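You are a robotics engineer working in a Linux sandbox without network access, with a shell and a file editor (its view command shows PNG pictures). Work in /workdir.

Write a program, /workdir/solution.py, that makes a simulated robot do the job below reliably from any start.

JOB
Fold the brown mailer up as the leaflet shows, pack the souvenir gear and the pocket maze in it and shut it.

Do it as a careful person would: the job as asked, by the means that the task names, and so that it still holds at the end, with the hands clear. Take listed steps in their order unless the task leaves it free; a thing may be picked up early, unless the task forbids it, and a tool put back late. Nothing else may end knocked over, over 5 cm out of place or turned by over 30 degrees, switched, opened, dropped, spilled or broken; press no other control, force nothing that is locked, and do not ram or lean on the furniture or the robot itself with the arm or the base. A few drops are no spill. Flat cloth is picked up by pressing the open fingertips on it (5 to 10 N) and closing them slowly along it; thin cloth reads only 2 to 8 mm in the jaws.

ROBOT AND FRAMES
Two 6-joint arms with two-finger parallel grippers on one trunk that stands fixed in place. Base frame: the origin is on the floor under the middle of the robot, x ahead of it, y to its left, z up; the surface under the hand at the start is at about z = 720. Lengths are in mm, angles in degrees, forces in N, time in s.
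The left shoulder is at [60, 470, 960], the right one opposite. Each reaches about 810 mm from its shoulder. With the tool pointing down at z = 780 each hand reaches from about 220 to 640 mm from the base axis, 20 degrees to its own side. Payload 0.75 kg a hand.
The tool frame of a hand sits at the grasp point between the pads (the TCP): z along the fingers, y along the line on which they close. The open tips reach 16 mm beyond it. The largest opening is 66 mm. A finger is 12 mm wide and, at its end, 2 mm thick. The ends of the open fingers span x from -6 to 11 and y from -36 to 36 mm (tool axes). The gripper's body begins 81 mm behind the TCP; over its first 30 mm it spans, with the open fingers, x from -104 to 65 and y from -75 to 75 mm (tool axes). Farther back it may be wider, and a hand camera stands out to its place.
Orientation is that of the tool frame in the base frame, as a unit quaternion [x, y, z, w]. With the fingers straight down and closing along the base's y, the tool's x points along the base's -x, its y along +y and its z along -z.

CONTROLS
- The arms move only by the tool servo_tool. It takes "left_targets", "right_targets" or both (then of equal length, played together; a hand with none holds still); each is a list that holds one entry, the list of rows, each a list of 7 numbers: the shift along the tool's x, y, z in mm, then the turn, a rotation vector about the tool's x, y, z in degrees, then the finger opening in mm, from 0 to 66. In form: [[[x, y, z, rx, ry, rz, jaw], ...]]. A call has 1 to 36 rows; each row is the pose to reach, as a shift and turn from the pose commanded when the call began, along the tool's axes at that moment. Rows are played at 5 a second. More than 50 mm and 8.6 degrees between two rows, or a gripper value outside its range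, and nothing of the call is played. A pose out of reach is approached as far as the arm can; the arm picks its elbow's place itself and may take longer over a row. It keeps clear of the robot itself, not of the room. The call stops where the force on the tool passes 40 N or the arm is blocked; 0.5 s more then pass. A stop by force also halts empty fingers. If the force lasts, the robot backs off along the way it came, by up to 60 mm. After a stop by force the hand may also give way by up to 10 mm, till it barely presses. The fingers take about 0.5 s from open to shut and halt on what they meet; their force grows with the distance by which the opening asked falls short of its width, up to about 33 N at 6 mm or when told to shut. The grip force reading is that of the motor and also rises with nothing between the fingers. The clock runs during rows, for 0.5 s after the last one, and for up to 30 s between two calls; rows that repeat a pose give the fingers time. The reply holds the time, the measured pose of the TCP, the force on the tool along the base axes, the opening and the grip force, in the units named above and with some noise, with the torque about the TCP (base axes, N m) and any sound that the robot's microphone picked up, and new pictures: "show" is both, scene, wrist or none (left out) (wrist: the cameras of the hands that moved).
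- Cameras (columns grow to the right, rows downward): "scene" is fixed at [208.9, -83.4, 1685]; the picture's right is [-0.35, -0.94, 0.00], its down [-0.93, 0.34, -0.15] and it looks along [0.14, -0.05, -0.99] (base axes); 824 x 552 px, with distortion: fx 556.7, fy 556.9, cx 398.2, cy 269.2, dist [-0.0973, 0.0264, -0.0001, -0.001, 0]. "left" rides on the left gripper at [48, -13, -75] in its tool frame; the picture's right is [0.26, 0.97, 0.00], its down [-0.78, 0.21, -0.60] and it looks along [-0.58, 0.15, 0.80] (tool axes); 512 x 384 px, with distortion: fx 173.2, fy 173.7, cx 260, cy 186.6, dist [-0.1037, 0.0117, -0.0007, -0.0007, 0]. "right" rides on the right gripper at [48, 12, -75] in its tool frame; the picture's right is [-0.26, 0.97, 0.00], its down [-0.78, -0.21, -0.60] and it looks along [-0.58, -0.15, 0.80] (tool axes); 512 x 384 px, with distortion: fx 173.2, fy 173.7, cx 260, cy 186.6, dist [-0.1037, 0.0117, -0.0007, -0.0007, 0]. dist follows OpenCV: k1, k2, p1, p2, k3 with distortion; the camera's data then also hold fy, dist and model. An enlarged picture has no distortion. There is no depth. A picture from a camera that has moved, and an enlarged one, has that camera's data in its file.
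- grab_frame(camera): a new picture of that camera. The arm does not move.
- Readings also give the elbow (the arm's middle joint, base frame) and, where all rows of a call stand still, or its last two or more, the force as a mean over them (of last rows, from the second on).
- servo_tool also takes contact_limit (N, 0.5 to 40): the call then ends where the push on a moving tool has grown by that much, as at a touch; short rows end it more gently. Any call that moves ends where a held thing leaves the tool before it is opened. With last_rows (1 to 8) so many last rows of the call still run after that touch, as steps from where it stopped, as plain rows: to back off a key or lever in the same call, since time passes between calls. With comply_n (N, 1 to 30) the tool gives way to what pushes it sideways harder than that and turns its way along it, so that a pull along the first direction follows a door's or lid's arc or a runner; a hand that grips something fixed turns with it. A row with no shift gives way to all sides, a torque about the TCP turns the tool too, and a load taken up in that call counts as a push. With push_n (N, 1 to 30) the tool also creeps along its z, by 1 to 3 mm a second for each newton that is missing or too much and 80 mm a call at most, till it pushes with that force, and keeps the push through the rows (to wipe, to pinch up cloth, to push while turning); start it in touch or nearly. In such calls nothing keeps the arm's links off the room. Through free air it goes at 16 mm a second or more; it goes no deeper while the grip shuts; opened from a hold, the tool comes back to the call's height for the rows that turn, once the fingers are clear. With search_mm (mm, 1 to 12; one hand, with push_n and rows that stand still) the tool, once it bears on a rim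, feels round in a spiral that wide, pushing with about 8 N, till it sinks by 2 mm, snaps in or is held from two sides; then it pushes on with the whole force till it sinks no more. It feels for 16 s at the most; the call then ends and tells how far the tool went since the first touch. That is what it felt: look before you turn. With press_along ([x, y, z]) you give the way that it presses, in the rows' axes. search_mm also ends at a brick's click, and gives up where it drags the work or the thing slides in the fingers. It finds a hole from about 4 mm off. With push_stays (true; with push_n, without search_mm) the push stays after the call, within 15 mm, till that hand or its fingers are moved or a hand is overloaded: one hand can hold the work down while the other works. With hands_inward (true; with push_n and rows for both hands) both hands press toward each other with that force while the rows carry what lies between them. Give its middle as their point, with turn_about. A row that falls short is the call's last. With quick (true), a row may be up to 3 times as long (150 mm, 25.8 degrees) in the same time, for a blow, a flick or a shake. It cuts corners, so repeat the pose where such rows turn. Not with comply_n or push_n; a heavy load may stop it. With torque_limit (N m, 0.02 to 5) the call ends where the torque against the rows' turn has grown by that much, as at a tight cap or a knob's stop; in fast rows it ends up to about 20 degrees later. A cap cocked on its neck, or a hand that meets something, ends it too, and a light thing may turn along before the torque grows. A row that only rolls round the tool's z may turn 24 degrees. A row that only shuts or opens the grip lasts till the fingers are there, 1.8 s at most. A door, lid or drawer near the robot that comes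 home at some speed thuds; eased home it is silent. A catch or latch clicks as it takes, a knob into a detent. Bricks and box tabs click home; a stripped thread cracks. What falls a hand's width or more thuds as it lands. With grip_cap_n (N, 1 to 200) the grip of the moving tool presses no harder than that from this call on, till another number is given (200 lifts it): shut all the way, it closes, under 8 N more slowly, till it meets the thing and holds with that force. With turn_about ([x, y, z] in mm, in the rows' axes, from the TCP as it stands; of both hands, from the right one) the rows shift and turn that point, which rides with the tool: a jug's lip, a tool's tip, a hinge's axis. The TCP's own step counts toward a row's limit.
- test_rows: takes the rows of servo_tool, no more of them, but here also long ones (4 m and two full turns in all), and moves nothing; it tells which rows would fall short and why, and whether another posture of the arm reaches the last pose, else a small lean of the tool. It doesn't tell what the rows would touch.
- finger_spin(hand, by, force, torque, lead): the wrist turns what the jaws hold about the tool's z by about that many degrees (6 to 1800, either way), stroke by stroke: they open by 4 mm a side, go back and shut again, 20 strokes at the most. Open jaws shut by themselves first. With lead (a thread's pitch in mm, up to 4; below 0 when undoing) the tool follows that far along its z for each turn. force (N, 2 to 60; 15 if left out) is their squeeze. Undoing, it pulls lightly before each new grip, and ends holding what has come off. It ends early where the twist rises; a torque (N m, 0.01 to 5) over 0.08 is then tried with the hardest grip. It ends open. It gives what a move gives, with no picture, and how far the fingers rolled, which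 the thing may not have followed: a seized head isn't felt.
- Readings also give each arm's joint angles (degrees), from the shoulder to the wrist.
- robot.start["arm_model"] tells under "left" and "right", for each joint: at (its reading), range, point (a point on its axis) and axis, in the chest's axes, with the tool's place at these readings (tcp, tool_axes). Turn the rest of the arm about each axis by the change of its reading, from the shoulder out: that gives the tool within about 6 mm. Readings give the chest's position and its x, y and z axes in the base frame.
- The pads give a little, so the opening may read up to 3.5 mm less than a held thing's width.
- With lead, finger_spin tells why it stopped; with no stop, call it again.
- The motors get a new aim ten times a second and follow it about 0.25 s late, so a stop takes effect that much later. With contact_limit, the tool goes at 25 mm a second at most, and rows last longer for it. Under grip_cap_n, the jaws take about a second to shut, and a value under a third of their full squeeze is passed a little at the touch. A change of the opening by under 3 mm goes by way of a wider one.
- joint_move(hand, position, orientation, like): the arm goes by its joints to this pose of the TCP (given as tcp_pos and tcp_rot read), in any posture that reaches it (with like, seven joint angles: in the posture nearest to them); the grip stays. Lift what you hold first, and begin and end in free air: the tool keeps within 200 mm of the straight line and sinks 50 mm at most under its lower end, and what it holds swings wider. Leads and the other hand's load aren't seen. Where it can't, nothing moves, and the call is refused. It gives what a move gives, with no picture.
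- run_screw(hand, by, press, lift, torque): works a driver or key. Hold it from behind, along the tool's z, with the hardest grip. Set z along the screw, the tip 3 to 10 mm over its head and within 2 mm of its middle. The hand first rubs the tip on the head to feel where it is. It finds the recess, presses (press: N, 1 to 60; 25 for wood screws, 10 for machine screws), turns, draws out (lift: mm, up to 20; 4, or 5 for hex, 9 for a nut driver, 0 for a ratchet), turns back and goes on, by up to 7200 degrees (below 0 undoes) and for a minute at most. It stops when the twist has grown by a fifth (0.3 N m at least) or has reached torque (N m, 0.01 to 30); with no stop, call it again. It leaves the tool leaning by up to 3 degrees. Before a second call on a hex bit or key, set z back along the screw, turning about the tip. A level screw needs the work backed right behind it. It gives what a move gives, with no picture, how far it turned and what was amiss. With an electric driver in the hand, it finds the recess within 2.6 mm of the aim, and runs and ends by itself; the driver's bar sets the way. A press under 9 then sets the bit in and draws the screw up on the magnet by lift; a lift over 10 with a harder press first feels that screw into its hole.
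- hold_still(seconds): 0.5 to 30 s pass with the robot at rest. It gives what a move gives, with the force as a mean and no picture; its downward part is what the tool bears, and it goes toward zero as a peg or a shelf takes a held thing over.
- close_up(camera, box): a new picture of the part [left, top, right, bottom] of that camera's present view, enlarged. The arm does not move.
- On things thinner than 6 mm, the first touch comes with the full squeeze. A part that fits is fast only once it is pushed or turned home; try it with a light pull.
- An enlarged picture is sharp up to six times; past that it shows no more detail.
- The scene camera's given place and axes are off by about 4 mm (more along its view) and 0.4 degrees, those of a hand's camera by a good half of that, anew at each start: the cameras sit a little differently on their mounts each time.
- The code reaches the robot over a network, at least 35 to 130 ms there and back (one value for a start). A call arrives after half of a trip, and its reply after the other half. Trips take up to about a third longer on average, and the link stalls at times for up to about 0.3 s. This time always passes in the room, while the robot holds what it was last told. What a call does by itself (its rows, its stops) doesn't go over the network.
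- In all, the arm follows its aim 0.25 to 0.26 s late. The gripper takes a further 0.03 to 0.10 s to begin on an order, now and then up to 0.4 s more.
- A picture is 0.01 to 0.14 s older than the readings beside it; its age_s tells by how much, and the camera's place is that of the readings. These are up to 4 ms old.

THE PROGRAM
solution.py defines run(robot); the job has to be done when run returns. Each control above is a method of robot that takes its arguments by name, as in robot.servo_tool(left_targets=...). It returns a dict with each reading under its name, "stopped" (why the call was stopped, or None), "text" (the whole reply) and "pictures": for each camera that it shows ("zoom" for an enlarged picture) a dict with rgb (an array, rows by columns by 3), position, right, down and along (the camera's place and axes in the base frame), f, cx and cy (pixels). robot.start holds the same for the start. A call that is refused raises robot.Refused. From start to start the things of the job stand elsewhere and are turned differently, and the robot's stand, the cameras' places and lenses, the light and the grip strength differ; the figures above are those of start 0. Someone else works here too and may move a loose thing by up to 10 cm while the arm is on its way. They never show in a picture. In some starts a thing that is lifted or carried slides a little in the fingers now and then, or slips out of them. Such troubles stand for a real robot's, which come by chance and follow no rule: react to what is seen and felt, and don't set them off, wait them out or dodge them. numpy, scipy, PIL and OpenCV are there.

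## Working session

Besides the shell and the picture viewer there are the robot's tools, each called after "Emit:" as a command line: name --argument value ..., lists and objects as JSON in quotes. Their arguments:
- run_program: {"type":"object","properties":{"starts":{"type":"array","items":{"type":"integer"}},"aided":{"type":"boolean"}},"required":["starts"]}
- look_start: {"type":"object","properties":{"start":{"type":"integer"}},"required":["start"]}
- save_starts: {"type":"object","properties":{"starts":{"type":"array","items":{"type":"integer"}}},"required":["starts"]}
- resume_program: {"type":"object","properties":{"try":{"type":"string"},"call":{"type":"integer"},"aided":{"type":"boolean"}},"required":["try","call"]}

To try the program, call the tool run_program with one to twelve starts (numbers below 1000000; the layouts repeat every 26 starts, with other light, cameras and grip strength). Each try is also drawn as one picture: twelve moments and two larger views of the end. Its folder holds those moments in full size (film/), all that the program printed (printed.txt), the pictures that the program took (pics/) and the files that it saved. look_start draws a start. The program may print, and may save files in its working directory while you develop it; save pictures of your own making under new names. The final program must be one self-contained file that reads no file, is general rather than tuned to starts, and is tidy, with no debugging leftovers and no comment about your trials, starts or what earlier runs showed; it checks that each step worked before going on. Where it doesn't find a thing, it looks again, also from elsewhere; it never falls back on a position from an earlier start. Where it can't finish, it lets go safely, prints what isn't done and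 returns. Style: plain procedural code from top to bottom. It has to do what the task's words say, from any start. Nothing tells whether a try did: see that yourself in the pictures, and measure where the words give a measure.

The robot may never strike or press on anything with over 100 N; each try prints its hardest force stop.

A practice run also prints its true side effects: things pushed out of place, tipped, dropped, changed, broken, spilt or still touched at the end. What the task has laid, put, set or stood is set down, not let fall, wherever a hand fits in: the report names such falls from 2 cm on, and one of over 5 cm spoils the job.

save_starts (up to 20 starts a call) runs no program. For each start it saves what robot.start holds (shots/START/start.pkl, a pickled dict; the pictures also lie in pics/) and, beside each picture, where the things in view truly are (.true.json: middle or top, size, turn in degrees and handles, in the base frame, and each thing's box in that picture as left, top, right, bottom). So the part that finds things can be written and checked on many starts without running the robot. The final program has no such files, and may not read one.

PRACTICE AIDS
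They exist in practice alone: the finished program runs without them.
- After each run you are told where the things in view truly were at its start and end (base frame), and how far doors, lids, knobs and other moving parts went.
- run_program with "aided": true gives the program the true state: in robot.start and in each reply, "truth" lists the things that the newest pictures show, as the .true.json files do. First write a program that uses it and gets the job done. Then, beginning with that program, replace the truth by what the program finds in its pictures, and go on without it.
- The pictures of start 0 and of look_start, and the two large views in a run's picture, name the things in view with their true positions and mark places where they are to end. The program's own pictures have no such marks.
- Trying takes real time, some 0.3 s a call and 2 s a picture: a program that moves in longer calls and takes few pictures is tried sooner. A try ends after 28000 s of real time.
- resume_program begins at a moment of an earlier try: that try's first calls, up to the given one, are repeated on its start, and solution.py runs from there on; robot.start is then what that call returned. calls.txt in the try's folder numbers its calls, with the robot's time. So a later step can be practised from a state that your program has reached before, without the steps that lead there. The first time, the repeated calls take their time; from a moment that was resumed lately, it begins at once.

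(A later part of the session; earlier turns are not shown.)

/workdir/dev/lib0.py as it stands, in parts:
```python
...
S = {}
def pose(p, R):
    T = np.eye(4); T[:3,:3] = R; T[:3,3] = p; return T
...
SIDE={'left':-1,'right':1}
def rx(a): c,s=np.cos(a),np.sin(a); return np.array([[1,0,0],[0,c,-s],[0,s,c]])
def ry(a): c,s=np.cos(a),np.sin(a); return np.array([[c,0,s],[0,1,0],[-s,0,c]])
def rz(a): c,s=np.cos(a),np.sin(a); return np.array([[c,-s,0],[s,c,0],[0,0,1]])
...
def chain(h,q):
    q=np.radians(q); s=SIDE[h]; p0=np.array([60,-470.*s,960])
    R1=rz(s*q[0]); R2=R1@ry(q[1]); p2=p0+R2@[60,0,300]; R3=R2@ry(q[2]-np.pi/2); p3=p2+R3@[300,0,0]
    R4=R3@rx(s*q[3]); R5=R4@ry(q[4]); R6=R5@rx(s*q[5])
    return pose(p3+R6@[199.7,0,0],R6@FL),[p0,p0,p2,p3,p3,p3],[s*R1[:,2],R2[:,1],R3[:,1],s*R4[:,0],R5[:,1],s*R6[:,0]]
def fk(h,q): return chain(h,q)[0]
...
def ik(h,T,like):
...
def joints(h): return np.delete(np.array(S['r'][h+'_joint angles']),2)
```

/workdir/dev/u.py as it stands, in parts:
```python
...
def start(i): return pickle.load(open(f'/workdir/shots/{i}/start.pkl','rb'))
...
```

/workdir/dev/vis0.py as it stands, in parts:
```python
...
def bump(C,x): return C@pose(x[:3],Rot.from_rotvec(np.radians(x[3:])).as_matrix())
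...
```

View /workdir/pics/a.png

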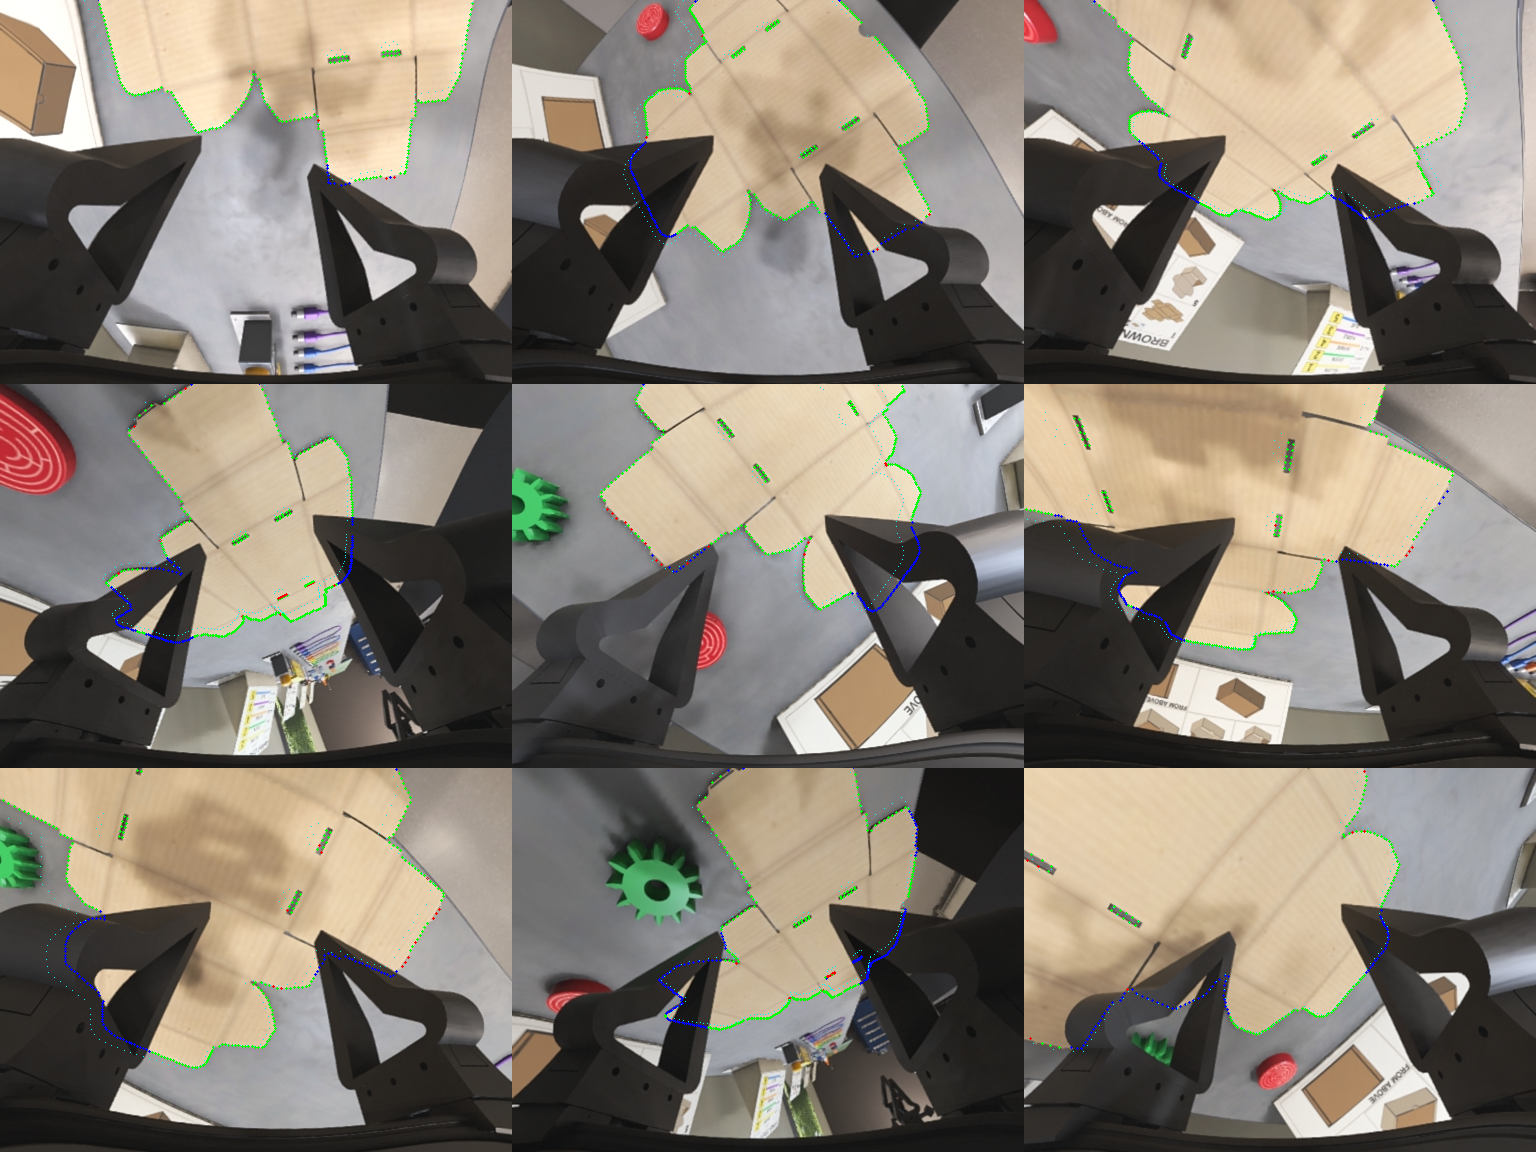

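```bash
cd /workdir/dev; cat > t4.py <<'EOF'
from vis0 import *
import pickle
from scipy.optimize import least_squares
np.set_printoptions(precision=2)
out=pickle.load(open('cal.pkl','rb'))
def grav(h,q):
    T,P,A=chain(h,q); g=np.array([0,0,-9.81])
    ms=[(0.8,(P[1]+P[2])/2,2),(0.9,P[2]*.4+P[3]*.6,3),(1.0,P[3]+T[:3,2]*90,6)]
    return np.array([sum(m*np.cross(c-P[j],g)@A[j]/1000 for m,c,n in ms if j<n) for j in range(6)])
for key,l in out.items():
    h=key[1]; l=[e for e in l if e['g']>.8*e['n'] and e['g']>100]
    G=[grav(h,e['q']) for e in l]
    SG=[np.clip((ik(h,e['cmd'],e['q'])-e['q']-[0,-1.4,-.3,0,0,0])/[.1,1,.4,.2,.2,.2],-1,1) if ik(h,e['cmd'],e['q']) is not None else np.zeros(6) for e in l]
    def model(x,i):
        e=l[i]; q=e['q']; dq=x[:6]+x[15:21]*G[i]+x[21:27]*SG[i]+x[27:33]*np.tanh(G[i]/.05)+x[33:39]*(q-[40,35,90,30,40,0])/100
        T=fk(h,q+dq)@np.linalg.inv(fk(h,q))@e['T']
        W=pose([x[12],x[13],x[39]],np.eye(3))@pose([350,80,720],rz(np.radians(x[14]))@rx(np.radians(x[40]))@ry(np.radians(x[41])))@pose([-350,-80,-720],np.eye(3))
        return W@bump(T@np.linalg.inv(e['T'])@e['C0'],x[6:12])
    for name,idx in (('off+cam',list(range(15))),('+flex',list(range(15))+[16,17,18,19]),('+flex+bl',list(range(15))+[16,17,18,19,21,22,23,24,25,26]),('+flex+gbl',list(range(15))+[16,17,18,19,30,31]),('+flex+scale',list(range(15))+[16,17,18,19]+list(range(33,39))),('all',list(range(42)))):
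        def res(y,raw=False):
            x=np.zeros(42); x[idx]=y; R=[]
            for i,e in enumerate(l):
                D=np.linalg.inv(e['C'])@model(x,i); d=np.r_[D[:3,3],Rot.from_matrix(D[:3,:3]).as_rotvec(degrees=True)]
                if raw: 
                    X=np.linalg.inv(e['C0'])@e['T']; d[:3]=(model(x,i)@X-e['C']@X)[:3,3]
                R.append(d*[1,1,1,3,3,3] if not raw else d)
            return np.array(R) if raw else np.r_[np.ravel(R),y*.1]
        r=least_squares(res,np.zeros(len(idx)),loss='soft_l1',f_scale=.5,max_nfev=15); R=res(r.x,True)
        print(key,name,len(l),'rms',np.sqrt((R**2).mean(0)), r.x if name in('+flex','+flex+bl') else '')
EOF
python3 t4.py
```

```text
('007_start24', 'left') off+cam 44 rms [0.27 0.26 0.27 0.1  0.06 0.06] 
('007_start24', 'left') +flex 44 rms [0.26 0.24 0.27 0.1  0.06 0.06] [-0.64 -0.09  0.2   2.38 -1.06 -1.06  1.71 -0.27  0.36 -0.01  0.34 -0.64 -1.35  1.93  0.28 -0.01  0.02 -0.08 -0.09]
('007_start24', 'left') +flex+bl 44 rms [0.26 0.24 0.26 0.1  0.06 0.06] [-0.64 -0.06  0.16  2.38 -1.06 -0.93  1.81 -0.26  0.36 -0.01  0.27 -0.54 -1.37  1.96  0.29 -0.01  0.03 -0.1  -0.11 -0.01  0.01  0.01  0.01 -0.01  0.01]
('007_start24', 'left') +flex+gbl 44 rms [0.25 0.25 0.27 0.1  0.06 0.06] 
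('007_start24', 'left') +flex+scale 44 rms [0.26 0.24 0.26 0.1  0.06 0.06] 
('007_start24', 'left') all 44 rms [0.25 0.21 0.25 0.07 0.06 0.06] 
('007_start24', 'right') off+cam 44 rms [0.3  0.22 0.25 0.09 0.09 0.05] 
('007_start24', 'right') +flex 44 rms [0.3  0.22 0.24 0.08 0.09 0.05] [ 0.71  0.18 -0.06 -2.89  0.6   3.4   2.37  1.78  0.86 -0.14 -0.1   0.01  1.59  3.77  0.13  0.    0.02 -0.05 -0.01]
('007_start24', 'right') +flex+bl 44 rms [0.29 0.28 0.26 0.12 0.1  0.05] [ 0.76  0.08  0.2  -2.94  0.67  3.02  2.85  1.6   1.14 -0.14 -0.41  0.41  1.25  2.47  0.17  0.03 -0.11 -0.19  0.23  0.   -0.   -0.01 -0.02 -0.02  0.01]
('007_start24', 'right') +flex+gbl 44 rms [0.29 0.23 0.24 0.08 0.09 0.05] 
('007_start24', 'right') +flex+scale 44 rms [0.28 0.23 0.24 0.08 0.08 0.06] 
('007_start24', 'right') all 44 rms [0.27 0.23 0.24 0.08 0.08 0.06] 
('007_start8', 'left') off+cam 44 rms [0.25 0.32 0.34 0.07 0.07 0.07] 
('007_start8', 'left') +flex 44 rms [0.63 0.49 0.65 0.38 0.16 0.13] [-0.75 -0.31  0.04  4.02 -1.62 -1.41 -0.48  0.32 -0.97 -0.75 -1.22  1.38 -2.45  3.14  1.04  0.01  0.06  0.71 -0.83]
('007_start8', 'left') +flex+bl 44 rms [0.63 0.47 0.66 0.37 0.16 0.12] [-0.75 -0.32  0.03  4.02 -1.62 -1.41 -0.5   0.34 -0.96 -0.75 -1.23  1.39 -2.45  3.15  1.05  0.01  0.06  0.64 -0.88 -0.   -0.01 -0.02 -0.01 -0.07  0.01]
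('007_start8', 'left') +flex+gbl 44 rms [0.35 0.43 0.34 0.12 0.08 0.15] 
('007_start8', 'left') +flex+scale 44 rms [0.72 0.56 0.7  0.46 0.21 0.15] 
('007_start8', 'left') all 44 rms [0.24 0.28 0.31 0.07 0.07 0.06] 
('007_start8', 'right') off+cam 44 rms [0.3  0.29 0.26 0.1  0.11 0.06] 
('007_start8', 'right') +flex 44 rms [0.3  0.29 0.25 0.11 0.1  0.05] [ 0.59  0.18 -0.25 -1.75 -0.04 -0.25  0.06 -0.33 -0.16  0.05 -0.36  0.17  0.09  0.22  0.32 -0.01  0.05  0.19 -0.03]
('007_start8', 'right') +flex+bl 44 rms [0.32 0.28 0.25 0.1  0.1  0.06] [ 0.59  0.17 -0.25 -1.72 -0.05 -0.19 -0.02 -0.34 -0.13  0.03 -0.31  0.09  0.09  0.23  0.31 -0.01  0.05  0.18 -0.01  0.01 -0.   -0.    0.01 -0.01 -0.  ]
('007_start8', 'right') +flex+gbl 44 rms [0.3  0.29 0.25 0.11 0.1  0.06] 
('007_start8', 'right') +flex+scale 44 rms [0.27 0.24 0.24 0.1  0.09 0.06] 
('007_start8', 'right') all 44 rms [0.28 0.22 0.23 0.09 0.09 0.06] 
```

```bash
cd /workdir/dev; cat > t5.py <<'EOF'
from lib0 import *
import pickle
np.set_printoptions(precision=3)
def grav(h,q):
    T,P,A=chain(h,q); g=np.array([0,0,-9.81])
    ms=[(0.8,(P[1]+P[2])/2,2),(0.9,P[2]*.4+P[3]*.6,3),(1.0,P[3]+T[:3,2]*90,6)]
    return np.array([sum(m*np.cross(c-P[j],g)@A[j]/1000 for m,c,n in ms if j<n) for j in range(6)])
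for h in SIDE:
  Q=[];C=[];G=[];dQ=[];H=[];RN=[];BG=[]
  for run in ('007_start24','007_start8'):
    L=pickle.load(open(f'../runs/{run}/log.pkl','rb'))
    l=[e for e in L if e['h']==h]; pq=None
    for e in l:
        S['r']=e['r']; q=joints(h); c=ik(h,e['cmd'],q)
        if pq is not None and c is not None:
            Q.append(q);C.append(c);G.append(grav(h,q));dQ.append(q-pq);H.append(e['r']['time']-pt);RN.append(run=='007_start8');BG.append(e['big'])
        pq=q;pt=e['r']['time']
  Q,C,G,dQ,H,RN,BG=map(np.array,(Q,C,G,dQ,H,RN,BG));E=C-Q
  for j in range(6):
    for sg in (1,-1):
        ok=(sg*dQ[:,j]>.25)
        A=np.stack([np.ones(len(E)),G[:,j],RN-.5,np.minimum(np.abs(dQ[:,j]),3)-1,BG],1)[ok]; y=E[ok,j]; w=np.ones(len(y))
        for it in range(10):
            k=np.linalg.lstsq(A*w[:,None],y*w,rcond=1e-6)[0]; w=1/np.sqrt(1+((A@k-y)/.2)**2)
        print(h,j,sg,ok.sum(),'Grange',np.percentile(G[ok,j],[5,95]),k,'mad %.2f'%(1.48*np.median(np.abs(A@k-y))))
  print([ (round(a,1),round(b,2)) for a,b in sorted(zip(G[dQ[:,1]<-.25,1],E[dQ[:,1]<-.25,1]))][::4])
EOF
python3 t5.py | sed 's/np.float64//g'
```

```text
left 0 1 76 Grange [0. 0.] [0.129 0.    0.068 0.018 0.011] mad 0.07
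left 0 -1 88 Grange [0. 0.] [-0.176 -0.     0.047 -0.034  0.068] mad 0.07
left 1 1 58 Grange [6.673 9.7  ] [ 0.334 -0.069  0.038  0.012 -0.084] mad 0.11
left 1 -1 59 Grange [6.488 8.575] [-1.015 -0.18   0.019 -0.009  0.158] mad 0.12
left 2 1 91 Grange [2.387 3.888] [ 0.383 -0.032 -0.224 -0.005 -0.053] mad 0.16
left 2 -1 85 Grange [2.586 4.025] [-0.433 -0.063  0.022 -0.008  0.082] mad 0.16
left 3 1 74 Grange [-0.392  0.013] [ 0.062 -1.006 -0.172 -0.071  0.189] mad 0.33
left 3 -1 75 Grange [-0.409  0.03 ] [-0.031 -0.207  0.013  0.011 -0.165] mad 0.29
left 4 1 85 Grange [-0.543  0.256] [ 0.155 -0.445 -0.133  0.007 -0.095] mad 0.17
left 4 -1 78 Grange [-0.428  0.246] [-0.34  -0.538  0.055 -0.002  0.19 ] mad 0.17
left 5 1 80 Grange [-0.  0.] [ 0.166  0.    -0.017 -0.024  0.025] mad 0.28
left 5 -1 100 Grange [-0.  0.] [-0.242 -0.     0.032  0.078 -0.121] mad 0.25
[((6.4), (-2.05)), ((6.5), (-2.28)), ((6.8), (-2.29)), ((6.9), (-2.16)), ((7.0), (-2.13)), ((7.3), (-2.2)), ((7.5), (-2.54)), ((7.7), (-2.29)), ((7.7), (-2.41)), ((7.8), (-2.46)), ((7.9), (-2.42)), ((8.0), (-2.48)), ((8.2), (-2.53)), ((8.5), (-0.91)), ((8.6), (-2.56))]
right 0 1 64 Grange [0. 0.] [ 0.127  0.    -0.022 -0.004  0.006] mad 0.06
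right 0 -1 93 Grange [0. 0.] [-0.162 -0.    -0.012 -0.003  0.07 ] mad 0.07
right 1 1 62 Grange [ 8.8  11.14] [ 0.557 -0.099 -0.109  0.055 -0.13 ] mad 0.11
right 1 -1 61 Grange [ 8.396 10.932] [-0.926 -0.211  0.155 -0.042  0.128] mad 0.10
right 2 1 81 Grange [3.684 4.527] [ 0.357 -0.039  0.105  0.073 -0.119] mad 0.15
right 2 -1 99 Grange [3.777 4.659] [-0.157 -0.153 -0.07  -0.035  0.152] mad 0.20
right 3 1 75 Grange [-0.414  0.168] [ 0.211 -0.247  0.079  0.07  -0.111] mad 0.19
right 3 -1 71 Grange [-0.365  0.156] [-0.057 -0.153 -0.064 -0.051  0.041] mad 0.25
right 4 1 106 Grange [-0.079  0.444] [ 0.259 -0.203 -0.014  0.048 -0.194] mad 0.18
right 4 -1 77 Grange [-0.15   0.517] [-0.245 -0.207  0.066  0.003  0.096] mad 0.20
right 5 1 72 Grange [-0.  0.] [0.223 0.    0.067 0.061 0.021] mad 0.27
right 5 -1 102 Grange [-0.  0.] [-0.192  0.    -0.126 -0.049  0.049] mad 0.22
[((8.3), (-2.54)), ((8.5), (-2.69)), ((8.6), (-2.61)), ((8.8), (-2.72)), ((9.1), (-2.09)), ((9.2), (-3.0)), ((9.4), (-2.88)), ((9.8), (-3.1)), ((10.1), (-3.05)), ((10.2), (-3.09)), ((10.2), (-2.98)), ((10.5), (-3.14)), ((10.6), (-3.11)), ((10.7), (-3.27)), ((10.8), (-3.28)), ((11.1), (-3.27))]
```

```bash
cd /workdir; cat > dev/core.py <<'EOF'
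import cv2
import numpy as np
from scipy.optimize import least_squares
from scipy.spatial.transform import Rotation

S = {}
HANDS = ("left", "right")
SIDE = {"left": -1, "right": 1}
OTHER = {"left": "right", "right": "left"}
TABLE = 720.0


# ---------------------------------------------------------------- poses

def sin(a):
    return np.sin(np.radians(a))


def cos(a):
    return np.cos(np.radians(a))


def rx(a):
    c, s = cos(a), sin(a)
    return np.array([[1, 0, 0], [0, c, -s], [0, s, c]])


def ry(a):
    c, s = cos(a), sin(a)
    return np.array([[c, 0, s], [0, 1, 0], [-s, 0, c]])


def rz(a):
    c, s = cos(a), sin(a)
    return np.array([[c, -s, 0], [s, c, 0], [0, 0, 1]])


def pose(p, R=np.eye(3)):
    T = np.eye(4)
    T[:3, :3] = R
    T[:3, 3] = p
    return T


def inv(T):
    return pose(-T[:3, :3].T @ T[:3, 3], T[:3, :3].T)


def apply(T, P):
    return np.asarray(P, float) @ T[:3, :3].T + T[:3, 3]


def rotvec(R):
    return np.degrees(cv2.Rodrigues(np.ascontiguousarray(R))[0].ravel())


def turn(v):
    return cv2.Rodrigues(np.radians(np.asarray(v, float)))[0]


def nudge(x):
    return pose(x[:3], turn(x[3:6]))


def unit(v):
    v = np.asarray(v, float)
    return v / np.linalg.norm(v)


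def axes(z, y):
    z = unit(z)
    y = unit(np.asarray(y, float) - z * (np.asarray(y, float) @ z))
    return np.stack([np.cross(y, z), y, z], 1)


def blend(A, B, f):
    return pose(A[:3, 3] + (B[:3, 3] - A[:3, 3]) * f, A[:3, :3] @ turn(rotvec(A[:3, :3].T @ B[:3, :3]) * f))


def gap(A, B):
    return np.linalg.norm(A[:3, 3] - B[:3, 3]), np.linalg.norm(rotvec(A[:3, :3].T @ B[:3, :3]))


# ---------------------------------------------------------------- arm model

FLANGE = ry(90)
WRIST = 199.7
LOW = np.array([-170, -100, 8, -170, -100, -170])
HIGH = np.array([170, 69, 174, 170, 122, 172])


def chain(h, q):
    s = SIDE[h]
    shoulder = np.array([60, -470.0 * s, 960])
    R1 = rz(s * q[0])
    R2 = R1 @ ry(q[1])
    R3 = R2 @ ry(q[2] - 90)
    R4 = R3 @ rx(s * q[3])
    R5 = R4 @ ry(q[4])
    R6 = R5 @ rx(s * q[5])
    elbow = shoulder + R2 @ [60, 0, 300]
    wrist = elbow + R3[:, 0] * 300
    points = np.array([shoulder, shoulder, elbow, wrist, wrist, wrist])
    pins = np.array([s * R1[:, 2], R2[:, 1], R3[:, 1], s * R4[:, 0], R5[:, 1], s * R6[:, 0]])
    return pose(wrist + R6[:, 0] * WRIST, R6 @ FLANGE), points, pins


def forward(h, q):
    return chain(h, q)[0]


def solve(h, T, like):
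    """Joint angles for a tool pose, nearest to `like`; None if it is out of reach."""
    s = SIDE[h]
    w = T[:3, 3] - WRIST * T[:3, 2] - [60, -470.0 * s, 960]
    r, upper = np.hypot(w[0], w[1]), np.hypot(60, 300)
    d = np.hypot(r, w[2])
    if not 60 < d < upper + 299.5:
        return None
    q1 = np.degrees(np.arctan2(w[1], w[0]))
    lean = np.degrees(np.arctan2(r, w[2]) - np.arccos((upper ** 2 + d * d - 300 ** 2) / (2 * upper * d)))
    q2 = lean - np.degrees(np.arctan2(60, 300))
    q3 = np.degrees(np.arctan2(r - upper * sin(lean), w[2] - upper * cos(lean))) - q2
    W = (rz(q1) @ ry(q2 + q3 - 90)).T @ T[:3, :3] @ FLANGE.T
    found = []
    for g in (1, -1):
        q4, q6 = np.arctan2(g * W[1, 0], -g * W[2, 0]), np.arctan2(g * W[0, 1], g * W[0, 2])
        q5 = g * np.arccos(np.clip(W[0, 0], -1, 1))
        found.append(np.r_[s * q1, q2, q3, np.degrees([s * q4, q5, s * q6])])
    return min(found, key=lambda q: np.abs(q - like).sum())


def weight_torques(h, q):
    T, points, pins = chain(h, q)
    masses = ((0.8, (points[1] + points[2]) / 2, 2), (0.9, 0.4 * points[2] + 0.6 * points[3], 3),
              (1.0, points[3] + 90 * T[:3, 2], 6))
    torque = np.zeros(6)
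    for mass, centre, n in masses:
        arm = centre - points[:n]
        torque[:n] += mass * 9.81e-3 * (arm[:, 0] * pins[:n, 1] - arm[:, 1] * pins[:n, 0])
    return torque


def lead(h, q, way):
    """How far each joint's command has to lie off its angle to move it that way (friction and sag)."""
    g = weight_torques(h, q)
    up = np.array([0.14, 0.45, 0.38, 0.13, 0.22, 0.2]) - g * [0, 0.088, 0.04, 0.3, 0.35, 0] + S["trim"][h][0]
    down = -np.array([0.16, 0.9, 0.25, 0.1, 0.28, 0.2]) - g * [0, 0.205, 0.125, 0.3, 0.35, 0] + S["trim"][h][1]
    return (up + down) / 2 + way * (up - down) / 2


# ---------------------------------------------------------------- moving

def call(name, **args):
    reply = getattr(S["robot"], name)(**args)
    S["now"].update({k: v for k, v in reply.items() if k != "pictures"})
    return reply


def reading(h):
    return pose(S["now"][h + "_tcp_pos"], Rotation.from_quat(S["now"][h + "_tcp_rot"]).as_matrix())


def joints(h):
    q = np.delete(np.array(S["now"][h + "_joint angles"], float), 2)
    T, points, pins = chain(h, q)
    J = np.cross(pins, T[:3, 3] - points).T * np.pi / 180
    return q + J.T @ np.linalg.solve(J @ J.T + 2 * np.eye(3), reading(h)[:3, 3] - T[:3, 3])


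def tool(h):
    """Where the tool truly is, by the calibrated joints."""
    return forward(h, joints(h) + S["offset"][h])


def jump(h, T, like=None):
    """Free move by the joints; it also fixes the commanded pose."""
    q = solve(h, T, joints(h) if like is None else np.array(like, float)) - S["offset"][h]
    C = forward(h, q)
    call("joint_move", hand=h, position=C[:3, 3].tolist(),
         orientation=Rotation.from_matrix(C[:3, :3]).as_quat().tolist(), like=np.insert(q, 2, 0).tolist())
    S["command"][h], S["aim"][h], S["way"][h] = C, T, np.zeros(6)


def spaced(first, poses, step, twist=7.0):
    out = []
    for T in poses:
        d, a = gap(first, T)
        n = max(1, int(np.ceil(max(d / step, a / twist) - 1e-6)))
        out += [blend(first, T, (i + 1) / n) for i in range(n)]
        first = T
    return out


def commands(h, path, jaws):
    """Commanded poses that take the arm truly along the path; also the joints and ways they end in."""
    q, way, out = joints(h), S["way"][h].copy(), []
    for T, jaw in zip(path, jaws):
        goal = solve(h, T, q + S["offset"][h])
        if goal is None:
            raise Failed("a pose is out of reach")
        goal = goal - S["offset"][h]
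        moved = np.abs(goal - q) > 0.04
        new = np.where(moved, np.sign(goal - q), way)
        if new[1] != way[1] and np.abs(goal - q)[:3].max() < 1.5:
            out.append([(forward(h, q + lead(h, q, new * 0.8)), None)])
        else:
            out.append([])
        q, way = np.where(moved, goal, q), new
        out[-1].append((forward(h, goal + lead(h, goal, way)), jaw))
    return out, q, way


def play(paths, jaws=None, rest=0, **options):
    """Runs the hands along their paths, a pose a row. Returns why it stopped, or None."""
    n = max(len(p) for p in paths.values()) + rest
    plans = {}
    for h, path in paths.items():
        path = list(path) + [path[-1]] * (n - len(path))
        jaw = (jaws or {}).get(h, S["jaw"][h])
        jaw = [jaw] * n if np.isscalar(jaw) else list(jaw) + [jaw[-1]] * (n - len(jaw))
        plans[h], S["goal"][h], S["way"][h] = commands(h, path, jaw)
        S["aim"][h] = path[-1]
    rows = {h: [] for h in paths}
    last = {h: (S["command"][h], S["jaw"][h]) for h in paths}
    for k in range(n):
        for i in range(-max(len(plans[h][k]) for h in paths), 0):
            nxt = {h: plans[h][k][i] if -i <= len(plans[h][k]) else last[h] for h in paths}
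            parts = max(int(np.ceil(max(d / 48, a / 8.3, 0.1))) for d, a in (gap(last[h][0], nxt[h][0]) for h in paths))
            for h in paths:
                jaw = last[h][1] if nxt[h][1] is None else nxt[h][1]
                rows[h] += [(blend(last[h][0], nxt[h][0], (j + 1) / parts), jaw) for j in range(parts)]
                last[h] = rows[h][-1]
    total = len(next(iter(rows.values())))
    show = options.pop("show", None)
    for k in range(0, total, 36):
        args = dict(options)
        for h in paths:
            shifts = [(inv(S["command"][h]) @ T, jaw) for T, jaw in rows[h][k:k + 36]]
            args[h + "_targets"] = [[[*D[:3, 3].tolist(), *rotvec(D[:3, :3]).tolist(), float(jaw)] for D, jaw in shifts]]
            S["command"][h], S["jaw"][h] = rows[h][k:k + 36][-1]
        if show and k + 36 >= total:
            args["show"] = show
        S["reply"] = call("servo_tool", **args)
        if S["reply"]["stopped"]:
            print("stopped:", S["reply"]["stopped"])
            for h in paths:
                S["command"][h], S["aim"][h], S["way"][h] = reading(h), tool(h), np.zeros(6)
            return S["reply"]["stopped"]
    return None


def move(h, poses, jaw=None, step=30.0, **options):
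    poses = [poses] if isinstance(poses, np.ndarray) else poses
    return play({h: spaced(S["aim"][h], poses, step)}, None if jaw is None else {h: jaw}, **options)


def learn(h, gain=0.6):
    """After a move in free air: trims the leads by what the joints missed."""
    miss = np.clip(S["goal"][h] - joints(h), -0.5, 0.5) * gain
    for row, sign in ((0, 1), (1, -1)):
        S["trim"][h][row] += np.where(S["way"][h] == sign, miss, 0.4 * miss)
    S["trim"][h] = np.clip(S["trim"][h], -0.8, 0.8)


def settle(h, within=0.8, tries=3):
    for _ in range(tries):
        learn(h)
        if gap(tool(h), S["aim"][h])[0] < within:
            return
        play({h: [S["aim"][h]]})


class Failed(Exception):
    pass


def begin(robot):
    S.update(robot=robot, now={k: v for k, v in robot.start.items() if k != "pictures"}, command={}, aim={}, way={}, goal={})
    S["offset"] = {h: np.zeros(6) for h in HANDS}
    S["trim"] = {h: np.zeros((2, 6)) for h in HANDS}
    S["jaw"] = {h: 66.0 for h in HANDS}
EOF
cat > dev/dbg.py <<'EOF'

import pickle, os
np.set_printoptions(precision=1, suppress=True, linewidth=200)
_call = call
def call(name, **args):
    r = _call(name, **args); S['n'] = S.get('n', 0) + 1
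    return r
def mark(tag):
    print('MARK', tag, 'call', S['n'], 't', S['now']['time'])
    pickle.dump({k: v for k, v in S.items() if k not in ('robot', 'reply')}, open(f"state_{S['n']}.pkl", 'wb'))
def restore(robot, run, n):
    S.update(pickle.load(open(f'/workdir/runs/{run}/state_{n}.pkl', 'rb'))); S['robot'] = robot
def err(h, tag='', off=(2.5, 0, 16)):
    M = inv(S['box']); A = M @ tool(h); B = M @ S['aim'][h]
    print(tag, h[0], 'tip', apply(A, off), 'err', apply(A, off) - apply(B, off), 'rot %.1f' % gap(A, B)[1], 'F', M[:3, :3] @ S['now'][h + '_contact_force'], 'w', S['now'][h + '_grip_width'], 'q', joints(h).round().astype(int))
def truth(tag='', cam='scene'):
    r = call('grab_frame', camera=cam)
    d = {t['name'].replace('brown mailer ', ''): t for t in r['truth']}
    m = d.get('brown mailer', {})
    print(tag, 'TRUTH', m.get('centre'), m.get('yaw'), m.get('tilt'), {''.join(w[0] for w in k.split()): v['now'] for k, v in d.items() if 'now' in v and abs(v['now']) > 0.5})
    return d
def zoom_at(P, half):
    p = S['scene']; P = apply(S['box'], P); c = project(p, camera_pose(p), P); h = half * p['f'] / np.linalg.norm(P - p['position'])
    return call('close_up', camera='scene', box=[int(max(0, c[0] - 1.5 * h)), int(max(0, c[1] - h)), int(min(824, c[0] + 1.5 * h)), int(min(552, c[1] + h))])
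def tip(P, R, off=(2.5, 0, 16)):
    return S['box'] @ pose(np.array(P, float) - R @ np.array(off, float), R)
EOF
cat > dev/cal0.py <<'EOF'

HALF=[(0,-100.8),(5.5,-102.3),(9.5,-106.3),(11,-111.8),(85.8,-111.8),(85.8,-109.7),(108,-108.3),(133.1,-94),(133.1,-59.8),(128.8,-55.5),(86,-55.5),(94,-54.3),(147.8,-54.3),(148.3,-50.2),(210.6,-47),(210.6,-38),(213.9,-35.4),(213.9,-19.6),(210.6,-17),(210.6,17),(213.9,19.6),(213.9,35.4),(210.6,38),(210.6,47),(148.3,50.2),(147.8,54.3),(94,54.3),(86,55.5),(128.8,55.5),(133.1,59.8),(133.1,94),(108,108.3),(85.8,109.7),(85.8,112.2),(78,112.2),(78,114.1),(85,115.1),(93,118.4),(102,124.6),(110.7,133.6),(120.2,146),(127,157.5),(127,188.6),(78,206.8),(78,213.8),(72.5,213.8),(72.5,244.5),(70.9,252.7),(66.2,259.7),(59.2,264.4),(51,266),(0,266)]
OUT=np.array(HALF+[(-u,v) for u,v in HALF[-2:0:-1]],float)
SLOTS=[np.array([(a,b),(a,d),(c,d),(c,b)],float) for a,c in ((79.6,83.5),(-83.5,-79.6)) for b,d in ((17,38.1),(-38.1,-17))]
def samples(polys,step=4):
    P=[];T=[]
    for poly in polys:
        for a,b in zip(poly,np.roll(poly,-1,0)):
            L=np.linalg.norm(b-a)
            if L<6: continue
            for f in (np.arange(int(L/step))+.5)/int(L/step):
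                p=a+(b-a)*f
                if 53<abs(p[1])<56 and abs(p[0])<132: continue
                P.append([*p,2.4]);T.append([*(b-a)/L,0])
    return np.array(P),np.array(T)
EP,ET=samples([OUT]+SLOTS)
EN=np.stack([ET[:,1],-ET[:,0],0*ET[:,0]],1)
def camera_pose(p): return pose(p['position'],np.stack([p['right'],p['down'],p['along']],1))
def project(p,C,P):
    d=(P-C[:3,3])@C[:3,:3]; z=np.maximum(d[...,2],1e-3); x=d[...,0]/z; y=d[...,1]/z
    if 'dist' in p:
        k1,k2,p1,p2,k3=p['dist']; r=np.minimum(x*x+y*y,9); g=1+k1*r+k2*r*r+k3*r**3
        x,y=x*g+2*p1*x*y+p2*(r+2*x*x), y*g+p1*(r+2*y*y)+2*p2*x*y
    return np.stack([p['cx']+p['f']*x,p['cy']+p.get('fy',p['f'])*y],-1)
def look(im,uv): return cv2.remap(im,uv[...,0].astype(np.float32),uv[...,1].astype(np.float32),cv2.INTER_LINEAR,borderValue=(np.nan,)*4)
def fitcam(p,C0):
    rgb=p['rgb'].astype(np.float32); lum=rgb.mean(2)
    dark=cv2.dilate((cv2.blur(lum,(7,7))<0.3*np.percentile(lum,85)).astype(np.uint8),np.ones((9,9)))>0
    f=np.clip((rgb[...,0]-rgb[...,2])/(lum+40),0,.4); f[dark]=np.nan
    g=cv2.GaussianBlur(np.nan_to_num(f),(0,0),1.5); g[dark]=np.nan
    best=-1e9
    for a in np.arange(-7,7.1,1):
        for b in np.arange(-7,7.1,1):
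          for c in (-4,-2,0,2,4):
            Ck=C0@nudge(np.array([0,0,0,a,b,c])); s=np.nansum(look(g,project(p,Ck,EP-3*EN)[None])-look(g,project(p,Ck,EP+3*EN)[None]))
            if s>best: best=s;C=Ck
    f=cv2.GaussianBlur(rgb[...,0]-.75*rgb[...,2],(0,0),.7); f[dark]=np.nan
    for rad in (8,6,4,3,2,2):
        uv=project(p,C,EP); t=project(p,C,EP+ET)-uv; t/=np.linalg.norm(t,axis=1)[:,None]+1e-9; n=np.stack([t[:,1],-t[:,0]],1); n*=np.sign(((project(p,C,EP+EN)-uv)*n).sum(1))[:,None]
        s=np.arange(-rad,rad+.01,.25); pr=look(f,uv[:,None]+n[:,None]*(s[None,:,None]-.6))-look(f,uv[:,None]+n[:,None]*(s[None,:,None]+.6))
        ok=np.isfinite(pr).all(1); pr=np.nan_to_num(pr); k=pr.argmax(1); ok&=(pr.max(1)>5)&(k>0)&(k<len(s)-1)
        d=s[k]; J=np.stack([((project(p,C@nudge(e*.01),EP)-uv)*n).sum(1)/.01 for e in np.eye(6)],1)
        x=np.zeros(6); W=np.diag([1/15]*3+[1/5]*3)
        for it in range(6):
            w=ok/(1+((d-J@x)/(rad/5))**2); H=(J.T*w)@J/.25+W@W; x=np.linalg.solve(H,(J.T*w)@d/.25)
        C=C@nudge(x)
    e=np.abs(d-J@x)
    return C,int((ok&(e<.7)).sum()),int(ok.sum()),H
DOWN=axes([0,0,-1],[0,1,0])
def calibrate():
    B=S['box']; obs=[]
    for h in HANDS: jump(h,pose([300,-380*SIDE[h],950],DOWN))
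    for h in HANDS:
        s=SIDE[h]
        for x,y,z,tilt,pitch,spin in ((40,130,840,10,0,0),(70,60,810,35,0,-70),(110,40,830,5,-20,-80),(60,20,800,45,-10,10),(30,90,810,40,10,80),(90,110,830,10,-15,70)):
            T=pose([B[0,3]+x,B[1,3]-s*y,z],rx(s*tilt)@ry(pitch)@DOWN@rz(s*spin))
            while solve(h,T,joints(h)) is None or solve(h,T,joints(h))[2]<45: T[1,3]-=s*10
            move(h,T,rest=1,show='wrist'); learn(h,.4); p=S['reply']['pictures'][h]
            C,g,n,H=fitcam(p,inv(B)@camera_pose(p))
            if g>80 and g>.75*n: obs.append((h,joints(h),inv(reading(h))@camera_pose(p),C,np.linalg.cholesky(np.linalg.inv(np.linalg.inv(H)+np.diag([.15]*3+[.04]*3)**2)).T))
        move(h,pose([300,-330*s,900],DOWN))
    mount={h:np.mean([o[2] for o in obs if o[0]==h],0) for h in HANDS}
    sig=np.r_[[.7,.3,.3,3,1.5,2.5,2,2,2,.25,.25,.25]*2,20,20,5]
    def parts(x): return {h:(x[12*i:12*i+6],mount[h]@nudge(x[12*i+6:12*i+12])) for i,h in enumerate(HANDS)},B@pose([x[24],x[25],0],rz(x[26]))
    def res(x):
        a,M=parts(x); R=[x/sig]
        for h,q,_,C,L in obs:
            D=inv(M@C)@forward(h,q+a[h][0])@a[h][1]; R.append(L@np.r_[D[:3,3],rotvec(D[:3,:3])])
        return np.concatenate(R)
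    r=least_squares(res,np.zeros(27),method='lm'); a,S['box']=parts(r.x)
    S['offset']={h:a[h][0] for h in HANDS}; S['mount']={h:a[h][1] for h in HANDS}
    print('calib',len(obs),np.sqrt(np.mean(r.fun[27:]**2)),r.x,S['box'][:3,3])
    for h in HANDS: S['aim'][h]=tool(h)
EOF
cat > dev/e5.py <<'EOF'
def run(robot):
    begin(robot); S['scene']={k:v for k,v in robot.start['pictures']['scene'].items() if k!='rgb'}
    print(os.getcwd(), os.path.exists('/workdir/runs'))
    m=[t for t in robot.start['truth'] if t['name']=='brown mailer'][0]
    S['box']=pose([m['centre'][0],m['centre'][1],720],rz(m['yaw']))
    calibrate(); mark('calibrated')
    RR=axes([-sin(35),0,-cos(35)],[-1,0,0])
    RL=axes([sin(10),0,-cos(10)],[-1,0,0]); o=(2.5,33,16)
    move('right',tip([40,0,60],RR),jaw=0); learn('right'); err('right')
    move('right',tip([40,0,10],RR),step=15); err('right'); settle('right'); err('right')
    move('right',tip([40,0,0],RR),step=3); err('right')
    move('left',tip([-220,0,60],RL,o)); learn('left'); err('left','',o)
    move('left',tip([-215,0,10],RL,o),step=15); err('left','',o); settle('left'); err('left','',o)
    mark('ready')
    for w in (6,4,3,2,1,0,-1,-2,-3,-1,0,1,2,3,4):
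        move('left',tip([-215,0,w],RL,o),step=3); err('left',w,o)
    for u in (-220,-225,-220,-215,-210):
        move('left',tip([u,0,5],RL,o),step=3); err('left',u,o)
EOF
cat dev/core.py dev/cal0.py dev/dbg.py dev/e5.py > solution.py
```

```text
(no output)
```

Emit:
run_program --starts '[8]' --aided true

```text
start 8: the program ran to its end; ended at 81 s after 43 calls; force stops 0; side effects: mailer is still touched; picture: runs/008_start8/film.png
truly, at the start (base frame, mm): brown mailer middle [320.0, 51.0, 721.0], turned -80.0 degrees; souvenir gear middle [447.0, -124.0, 728.0], turned 79.0 degrees; brown mailer inside top [324.0, 51.0, 723.0], turned -80.0 degrees; pocket maze middle [601.0, -73.0, 728.0], turned 18.0 degrees; brown mailer right inner wall middle [351.0, -130.0, 721.0], turned to 0.0 degrees (shut 90.0, open 0.0); brown mailer right wall top middle [345.0, -98.0, 721.0], turned to 0.0 degrees (shut 90.0, open 0.0); brown mailer right outer wall middle [340.0, -66.0, 721.0], turned to -0.0 degrees (shut 90.0, open 0.0); brown mailer right back ear middle [418.0, -42.0, 721.0], turned to 0.0 degrees (shut 90.0, open 0.0); brown mailer right front ear middle [259.0, -69.0, 721.0], turned to -0.0 degrees (shut 90.0, open 0.0); brown mailer right lid wing middle [497.0, -19.0, 721.0], turned to 0.0 degrees (shut 90.0, open 0.0); brown mailer left outer wall middle [301.0, 167.0, 721.0], turned to -0.0 degrees (shut 90.0, open 0.0); brown mailer back wall middle [401.0, 64.0, 721.0], turned to -0.0 degrees (shut 90.0, open 0.0); brown mailer left back ear middle [382.0, 171.0, 721.0], turned to 0.0 degrees (shut 90.0, open 0.0); brown mailer left wall top middle [295.0, 200.0, 721.0], turned to 0.0 degrees (shut 90.0, open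 0.0); brown mailer front wall middle [240.0, 37.0, 721.0], turned to -0.0 degrees (shut 90.0, open 0.0); brown mailer left front ear middle [223.0, 144.0, 721.0], turned to -0.0 degrees (shut 90.0, open 0.0)
truly, at the end (base frame, mm): brown mailer middle [323.0, 54.0, 721.0], turned -80.0 degrees; souvenir gear middle [447.0, -124.0, 728.0], turned 79.0 degrees; brown mailer inside top [327.0, 55.0, 723.0], turned -80.0 degrees; pocket maze middle [601.0, -73.0, 728.0], turned 18.0 degrees; brown mailer left inner wall middle [292.0, 235.0, 722.0], turned to -0.0 degrees (shut 90.0, open 0.0); brown mailer left wall top middle [298.0, 203.0, 722.0], turned to -0.0 degrees (shut 90.0, open 0.0); brown mailer left outer wall middle [303.0, 170.0, 722.0], turned to 0.0 degrees (shut 90.0, open 0.0); brown mailer right outer wall middle [342.0, -62.0, 721.0], turned to 0.0 degrees (shut 90.0, open 0.0); brown mailer back wall middle [404.0, 68.0, 721.0], turned to 0.0 degrees (shut 90.0, open 0.0); brown mailer right back ear middle [420.0, -39.0, 721.0], turned to 0.0 degrees (shut 90.0, open 0.0); brown mailer front wall middle [242.0, 41.0, 721.0], turned to 0.0 degrees (shut 90.0, open 0.0); brown mailer right wall top middle [348.0, -95.0, 721.0], turned to -0.0 degrees (shut 90.0, open 0.0); brown mailer right front ear middle [261.0, -66.0, 721.0], turned to 0.0 degrees (shut 90.0, open 0.0); brown mailer left front ear middle [225.0, 147.0, 722.0], turned to 0.0 degrees (shut 90.0, open 0.0); brown mailer left back ear middle [384.0, 174.0, 722.0], turned to 0.0 degrees (shut 90.0, open 0.0); brown mailer right inner wall middle [353.0, -127.0, 721.0], turned to -0.0 degrees (shut 90.0, open 0.0)
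truly, parts that move: brown mailer right inner wall turns from 90 (shut) to 0 (open) degrees: 0 at the start, 0 to 0 on the way, -0 at the end; brown mailer right wall top turns from 90 (shut) to 0 (open) degrees: 0 at the start, 0 to 0 on the way, -0 at the end; brown mailer right outer wall turns from 90 (shut) to 0 (open) degrees: -0 at the start, -0 to -0 on the way, 0 at the end; brown mailer right back ear turns from 90 (shut) to 0 (open) degrees: 0 at the start, 0 to 0 on the way, 0 at the end; brown mailer right front ear turns from 90 (shut) to 0 (open) degrees: -0 at the start, -0 to -0 on the way, 0 at the end; brown mailer right lid wing turns from 90 (shut) to 0 (open) degrees: 0 at the start, 0 to 0 on the way, 0 at the end; brown mailer left outer wall turns from 90 (shut) to 0 (open) degrees: -0 at the start, -0 to -0 on the way, 0 at the end; brown mailer back wall turns from 90 (shut) to 0 (open) degrees: -0 at the start, -0 to -0 on the way, 0 at the end
 [-0.5 -1.1  0.1] rot 0.4 F [-4.9 -3.4  3.8] w 66.0 q [ 43  23 130  14  23  38]
 l tip [-214.5    0.2    9.7] err [ 0.5  0.2 -0.3] rot 0.2 F [-2.6 -2.2  3.9] w 66.0 q [ 42  23 130  15  22  37]
MARK ready call 23 t 62.7
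6 l tip [-215.2    0.4    6.1] err [-0.2  0.4  0.1] rot 0.2 F [2.3 1.3 3.7] w 66.0 q [ 42  23 130  15  22  36]
4 l tip [-214.1    0.5    3.9] err [ 0.9  0.5 -0.1] rot 0.3 F [-3.2 -2.5  3.1] w 66.0 q [ 42  24 130  16  21  35]
3 l tip [-215.6   -0.3    3.1] err [-0.6 -0.3  0.1] rot 0.1 F [-3.3 -3.1  2.9] w 66.0 q [ 42  24 130  16  21  36]
2 l tip [-214.6   -0.4    1.7] err [ 0.4 -0.4 -0.3] rot 0.3 F [-3.7 -3.3  3.9] w 66.0 q [ 42  24 130  16  21  35]
1 l tip [-214.8   -0.2    0.8] err [ 0.2 -0.2 -0.2] rot 0.3 F [-3.1 -2.9  4.8] w 66.0 q [ 42  24 130  17  21  35]
0 l tip [-214.5    0.1    0.5] err [0.5 0.1 0.5] rot 0.2 F [-6.6 -4.1  8. ] w 66.0 q [ 42  24 130  17  21  35]
-1 l tip [-214.5    0.2    0.4] err [0.5 0.2 1.4] rot 0.2 F [-8.5 -4.3 13.6] w 66.0 q [ 42  24 130  17  21  35]
-2 l tip [-214.5    0.1    0.4] err [0.5 0.1 2.4] rot 0.3 F [-10.5  -5.3  19.2] w 66.0 q [ 42  24 130  17  21  35]
-3 l tip [-214.6    0.2    0.3] err [0.4 0.2 3.3] rot 0.2 F [-10.2  -6.1  22.3] w 66.0 q [ 42  24 130  16  21  35]
-1 l tip [-214.5    0.3    0.4] err [0.5 0.3 1.4] rot 0.3 F [-10.5  -5.6  23.4] w 66.0 q [ 42  24 130  17  21  35]
0 l tip [-214.6    0.1    0.3] err [0.4 0.1 0.3] rot 0.4 F [-8.7 -6.6 14.6] w 66.0 q [ 42  24 130  17  21  35]
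1 l tip [-214.7   -0.5    1. ] err [ 0.3 -0.5  0. ] rot 0.6 F [ 5.3  4.6 -6.6] w 66.0 q [ 42  24 130  16  21  35]
2 l tip [-214.1   -0.5    2.5] err [ 0.9 -0.5  0.5] rot 0.5 F [ 4.4  4.1 -6.6] w 66.0 q [ 42  24 130  16  21  35]
3 l tip [-215.3   -0.5    3.3] err [-0.3 -0.5  0.3] rot 0.2 F [-1.3 -1.  -5.9] w 66.0 q [ 42  24 130  15  21  36]
4 l tip [-214.3   -0.3    4.9] err [ 0.7 -0.3  0.9] rot 0.2 F [ 0.6 -1.  -6. ] w 66.0 q [ 42  24 130  15  21  36]
-220 l tip [-219.1    0.9    6. ] err [0.9 0.9 1. ] rot 0.4 F [ 5.5  4.2 -5.3] w 66.0 q [ 42  23 131  16  21  35]
-225 l tip [-224.1    1.1    5.8] err [0.9 1.1 0.8] rot 0.5 F [ 6.1  4.7 -5.3] w 66.0 q [ 41  23 132  17  20  33]
-220 l tip [-221.1   -0.5    4.3] err [-1.1 -0.5 -0.7] rot 0.3 F [-5.2 -4.1  2.1] w 66.0 q [ 42  23 131  16  21  35]
-215 l tip [-215.5   -0.7    5. ] err [-0.5 -0.7 -0. ] rot 0.3 F [-5.5 -3.7  3.1] w 66.0 q [ 42  23 130  16  21  36]
-210 l tip [-210.9   -0.6    5. ] err [-0.9 -0.6 -0. ] rot 0.3 F [-5.6 -3.7  2.5] w 66.0 q [ 43  24 129  15  22  37]
```

```bash
cd /workdir; head -10 runs/008_start8/printed.txt | cut -c1-250; ls runs/008_start8
```

```text
/workdir/runs/008_start8 True
calib 12 1.2018526758037837 [-0.7  0.  -0.3  3.3 -1.5 -2.3 -2.2 -0.1 -0.8 -0.4 -0.2 -0.1 -0.   0.3 -0.1 -1.8  0.1 -0.1 -1.1  0.5 -1.7 -0.1 -0.   0.   5.5  3.5 -0.8] [324.4  46.2 720. ]
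MARK calibrated call 16 t 51.1
 r tip [41.6 -0.7 60.2] err [ 1.6 -0.7  0.2] rot 0.3 F [ 5.6 -6.5  3.3] w 0.0 q [50 39 93 51 34  3]
 r tip [39.3 -1.1 10.8] err [-0.7 -1.1  0.8] rot 0.3 F [ 6.  -6.9  5. ] w 0.0 q [51 45 92 59 31 -6]
 r tip [39.8  0.4  9.4] err [-0.2  0.4 -0.6] rot 0.1 F [-0.9  0.8  2.1] w 0.0 q [50 46 91 59 31 -6]
 r tip [39.2  2.2  2.5] err [-0.8  2.2  2.5] rot 0.2 F [ 7.3 -7.6  7.2] w 0.0 q [50 47 91 59 31 -7]
 l tip [-221.2    0.8   60.5] err [-1.2  0.8  0.5] rot 0.4 F [-4.9 -3.7  2.9] w 66.0 q [ 41  13 130  10  32  41]
 l tip [-215.5   -1.1   10.1] err [-0.5 -1.1  0.1] rot 0.4 F [-4.9 -3.4  3.8] w 66.0 q [ 43  23 130  14  23  38]
 l tip [-214.5    0.2    9.7] err [ 0.5  0.2 -0.3] rot 0.2 F [-2.6 -2.2  3.9] w 66.0 q [ 42  23 130  15  22  37]
calls.txt
film
film.png
pics
printed.txt
solution.py
state_16.pkl
state_23.pkl
```

```bash
cd /workdir; cat > dev/e6.py <<'EOF'
def run(robot):
    restore(robot,'008_start8',23)
    S['box']=S['box']@pose([-2.4,3.5,0])
    RL=axes([sin(10),0,-cos(10)],[-1,0,0]); o=(2.5,33,16)
    move('left',[tip([-218,0,10],RL,o),tip([-216,0,1.0],RL,o)],step=3); err('left','',o)
    for u,w in ((-212,1),(-209,1),(-208,3),(-207,6),(-206,10),(-203,20),(-197,30)):
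        move('left',tip([u,0,w],RL,o),step=1.5,show='wrist'); err('left',(u,w),o); truth()
    mark('lifted')
EOF
cat dev/core.py dev/cal0.py dev/dbg.py dev/e6.py > solution.py
```

```text
(no output)
```

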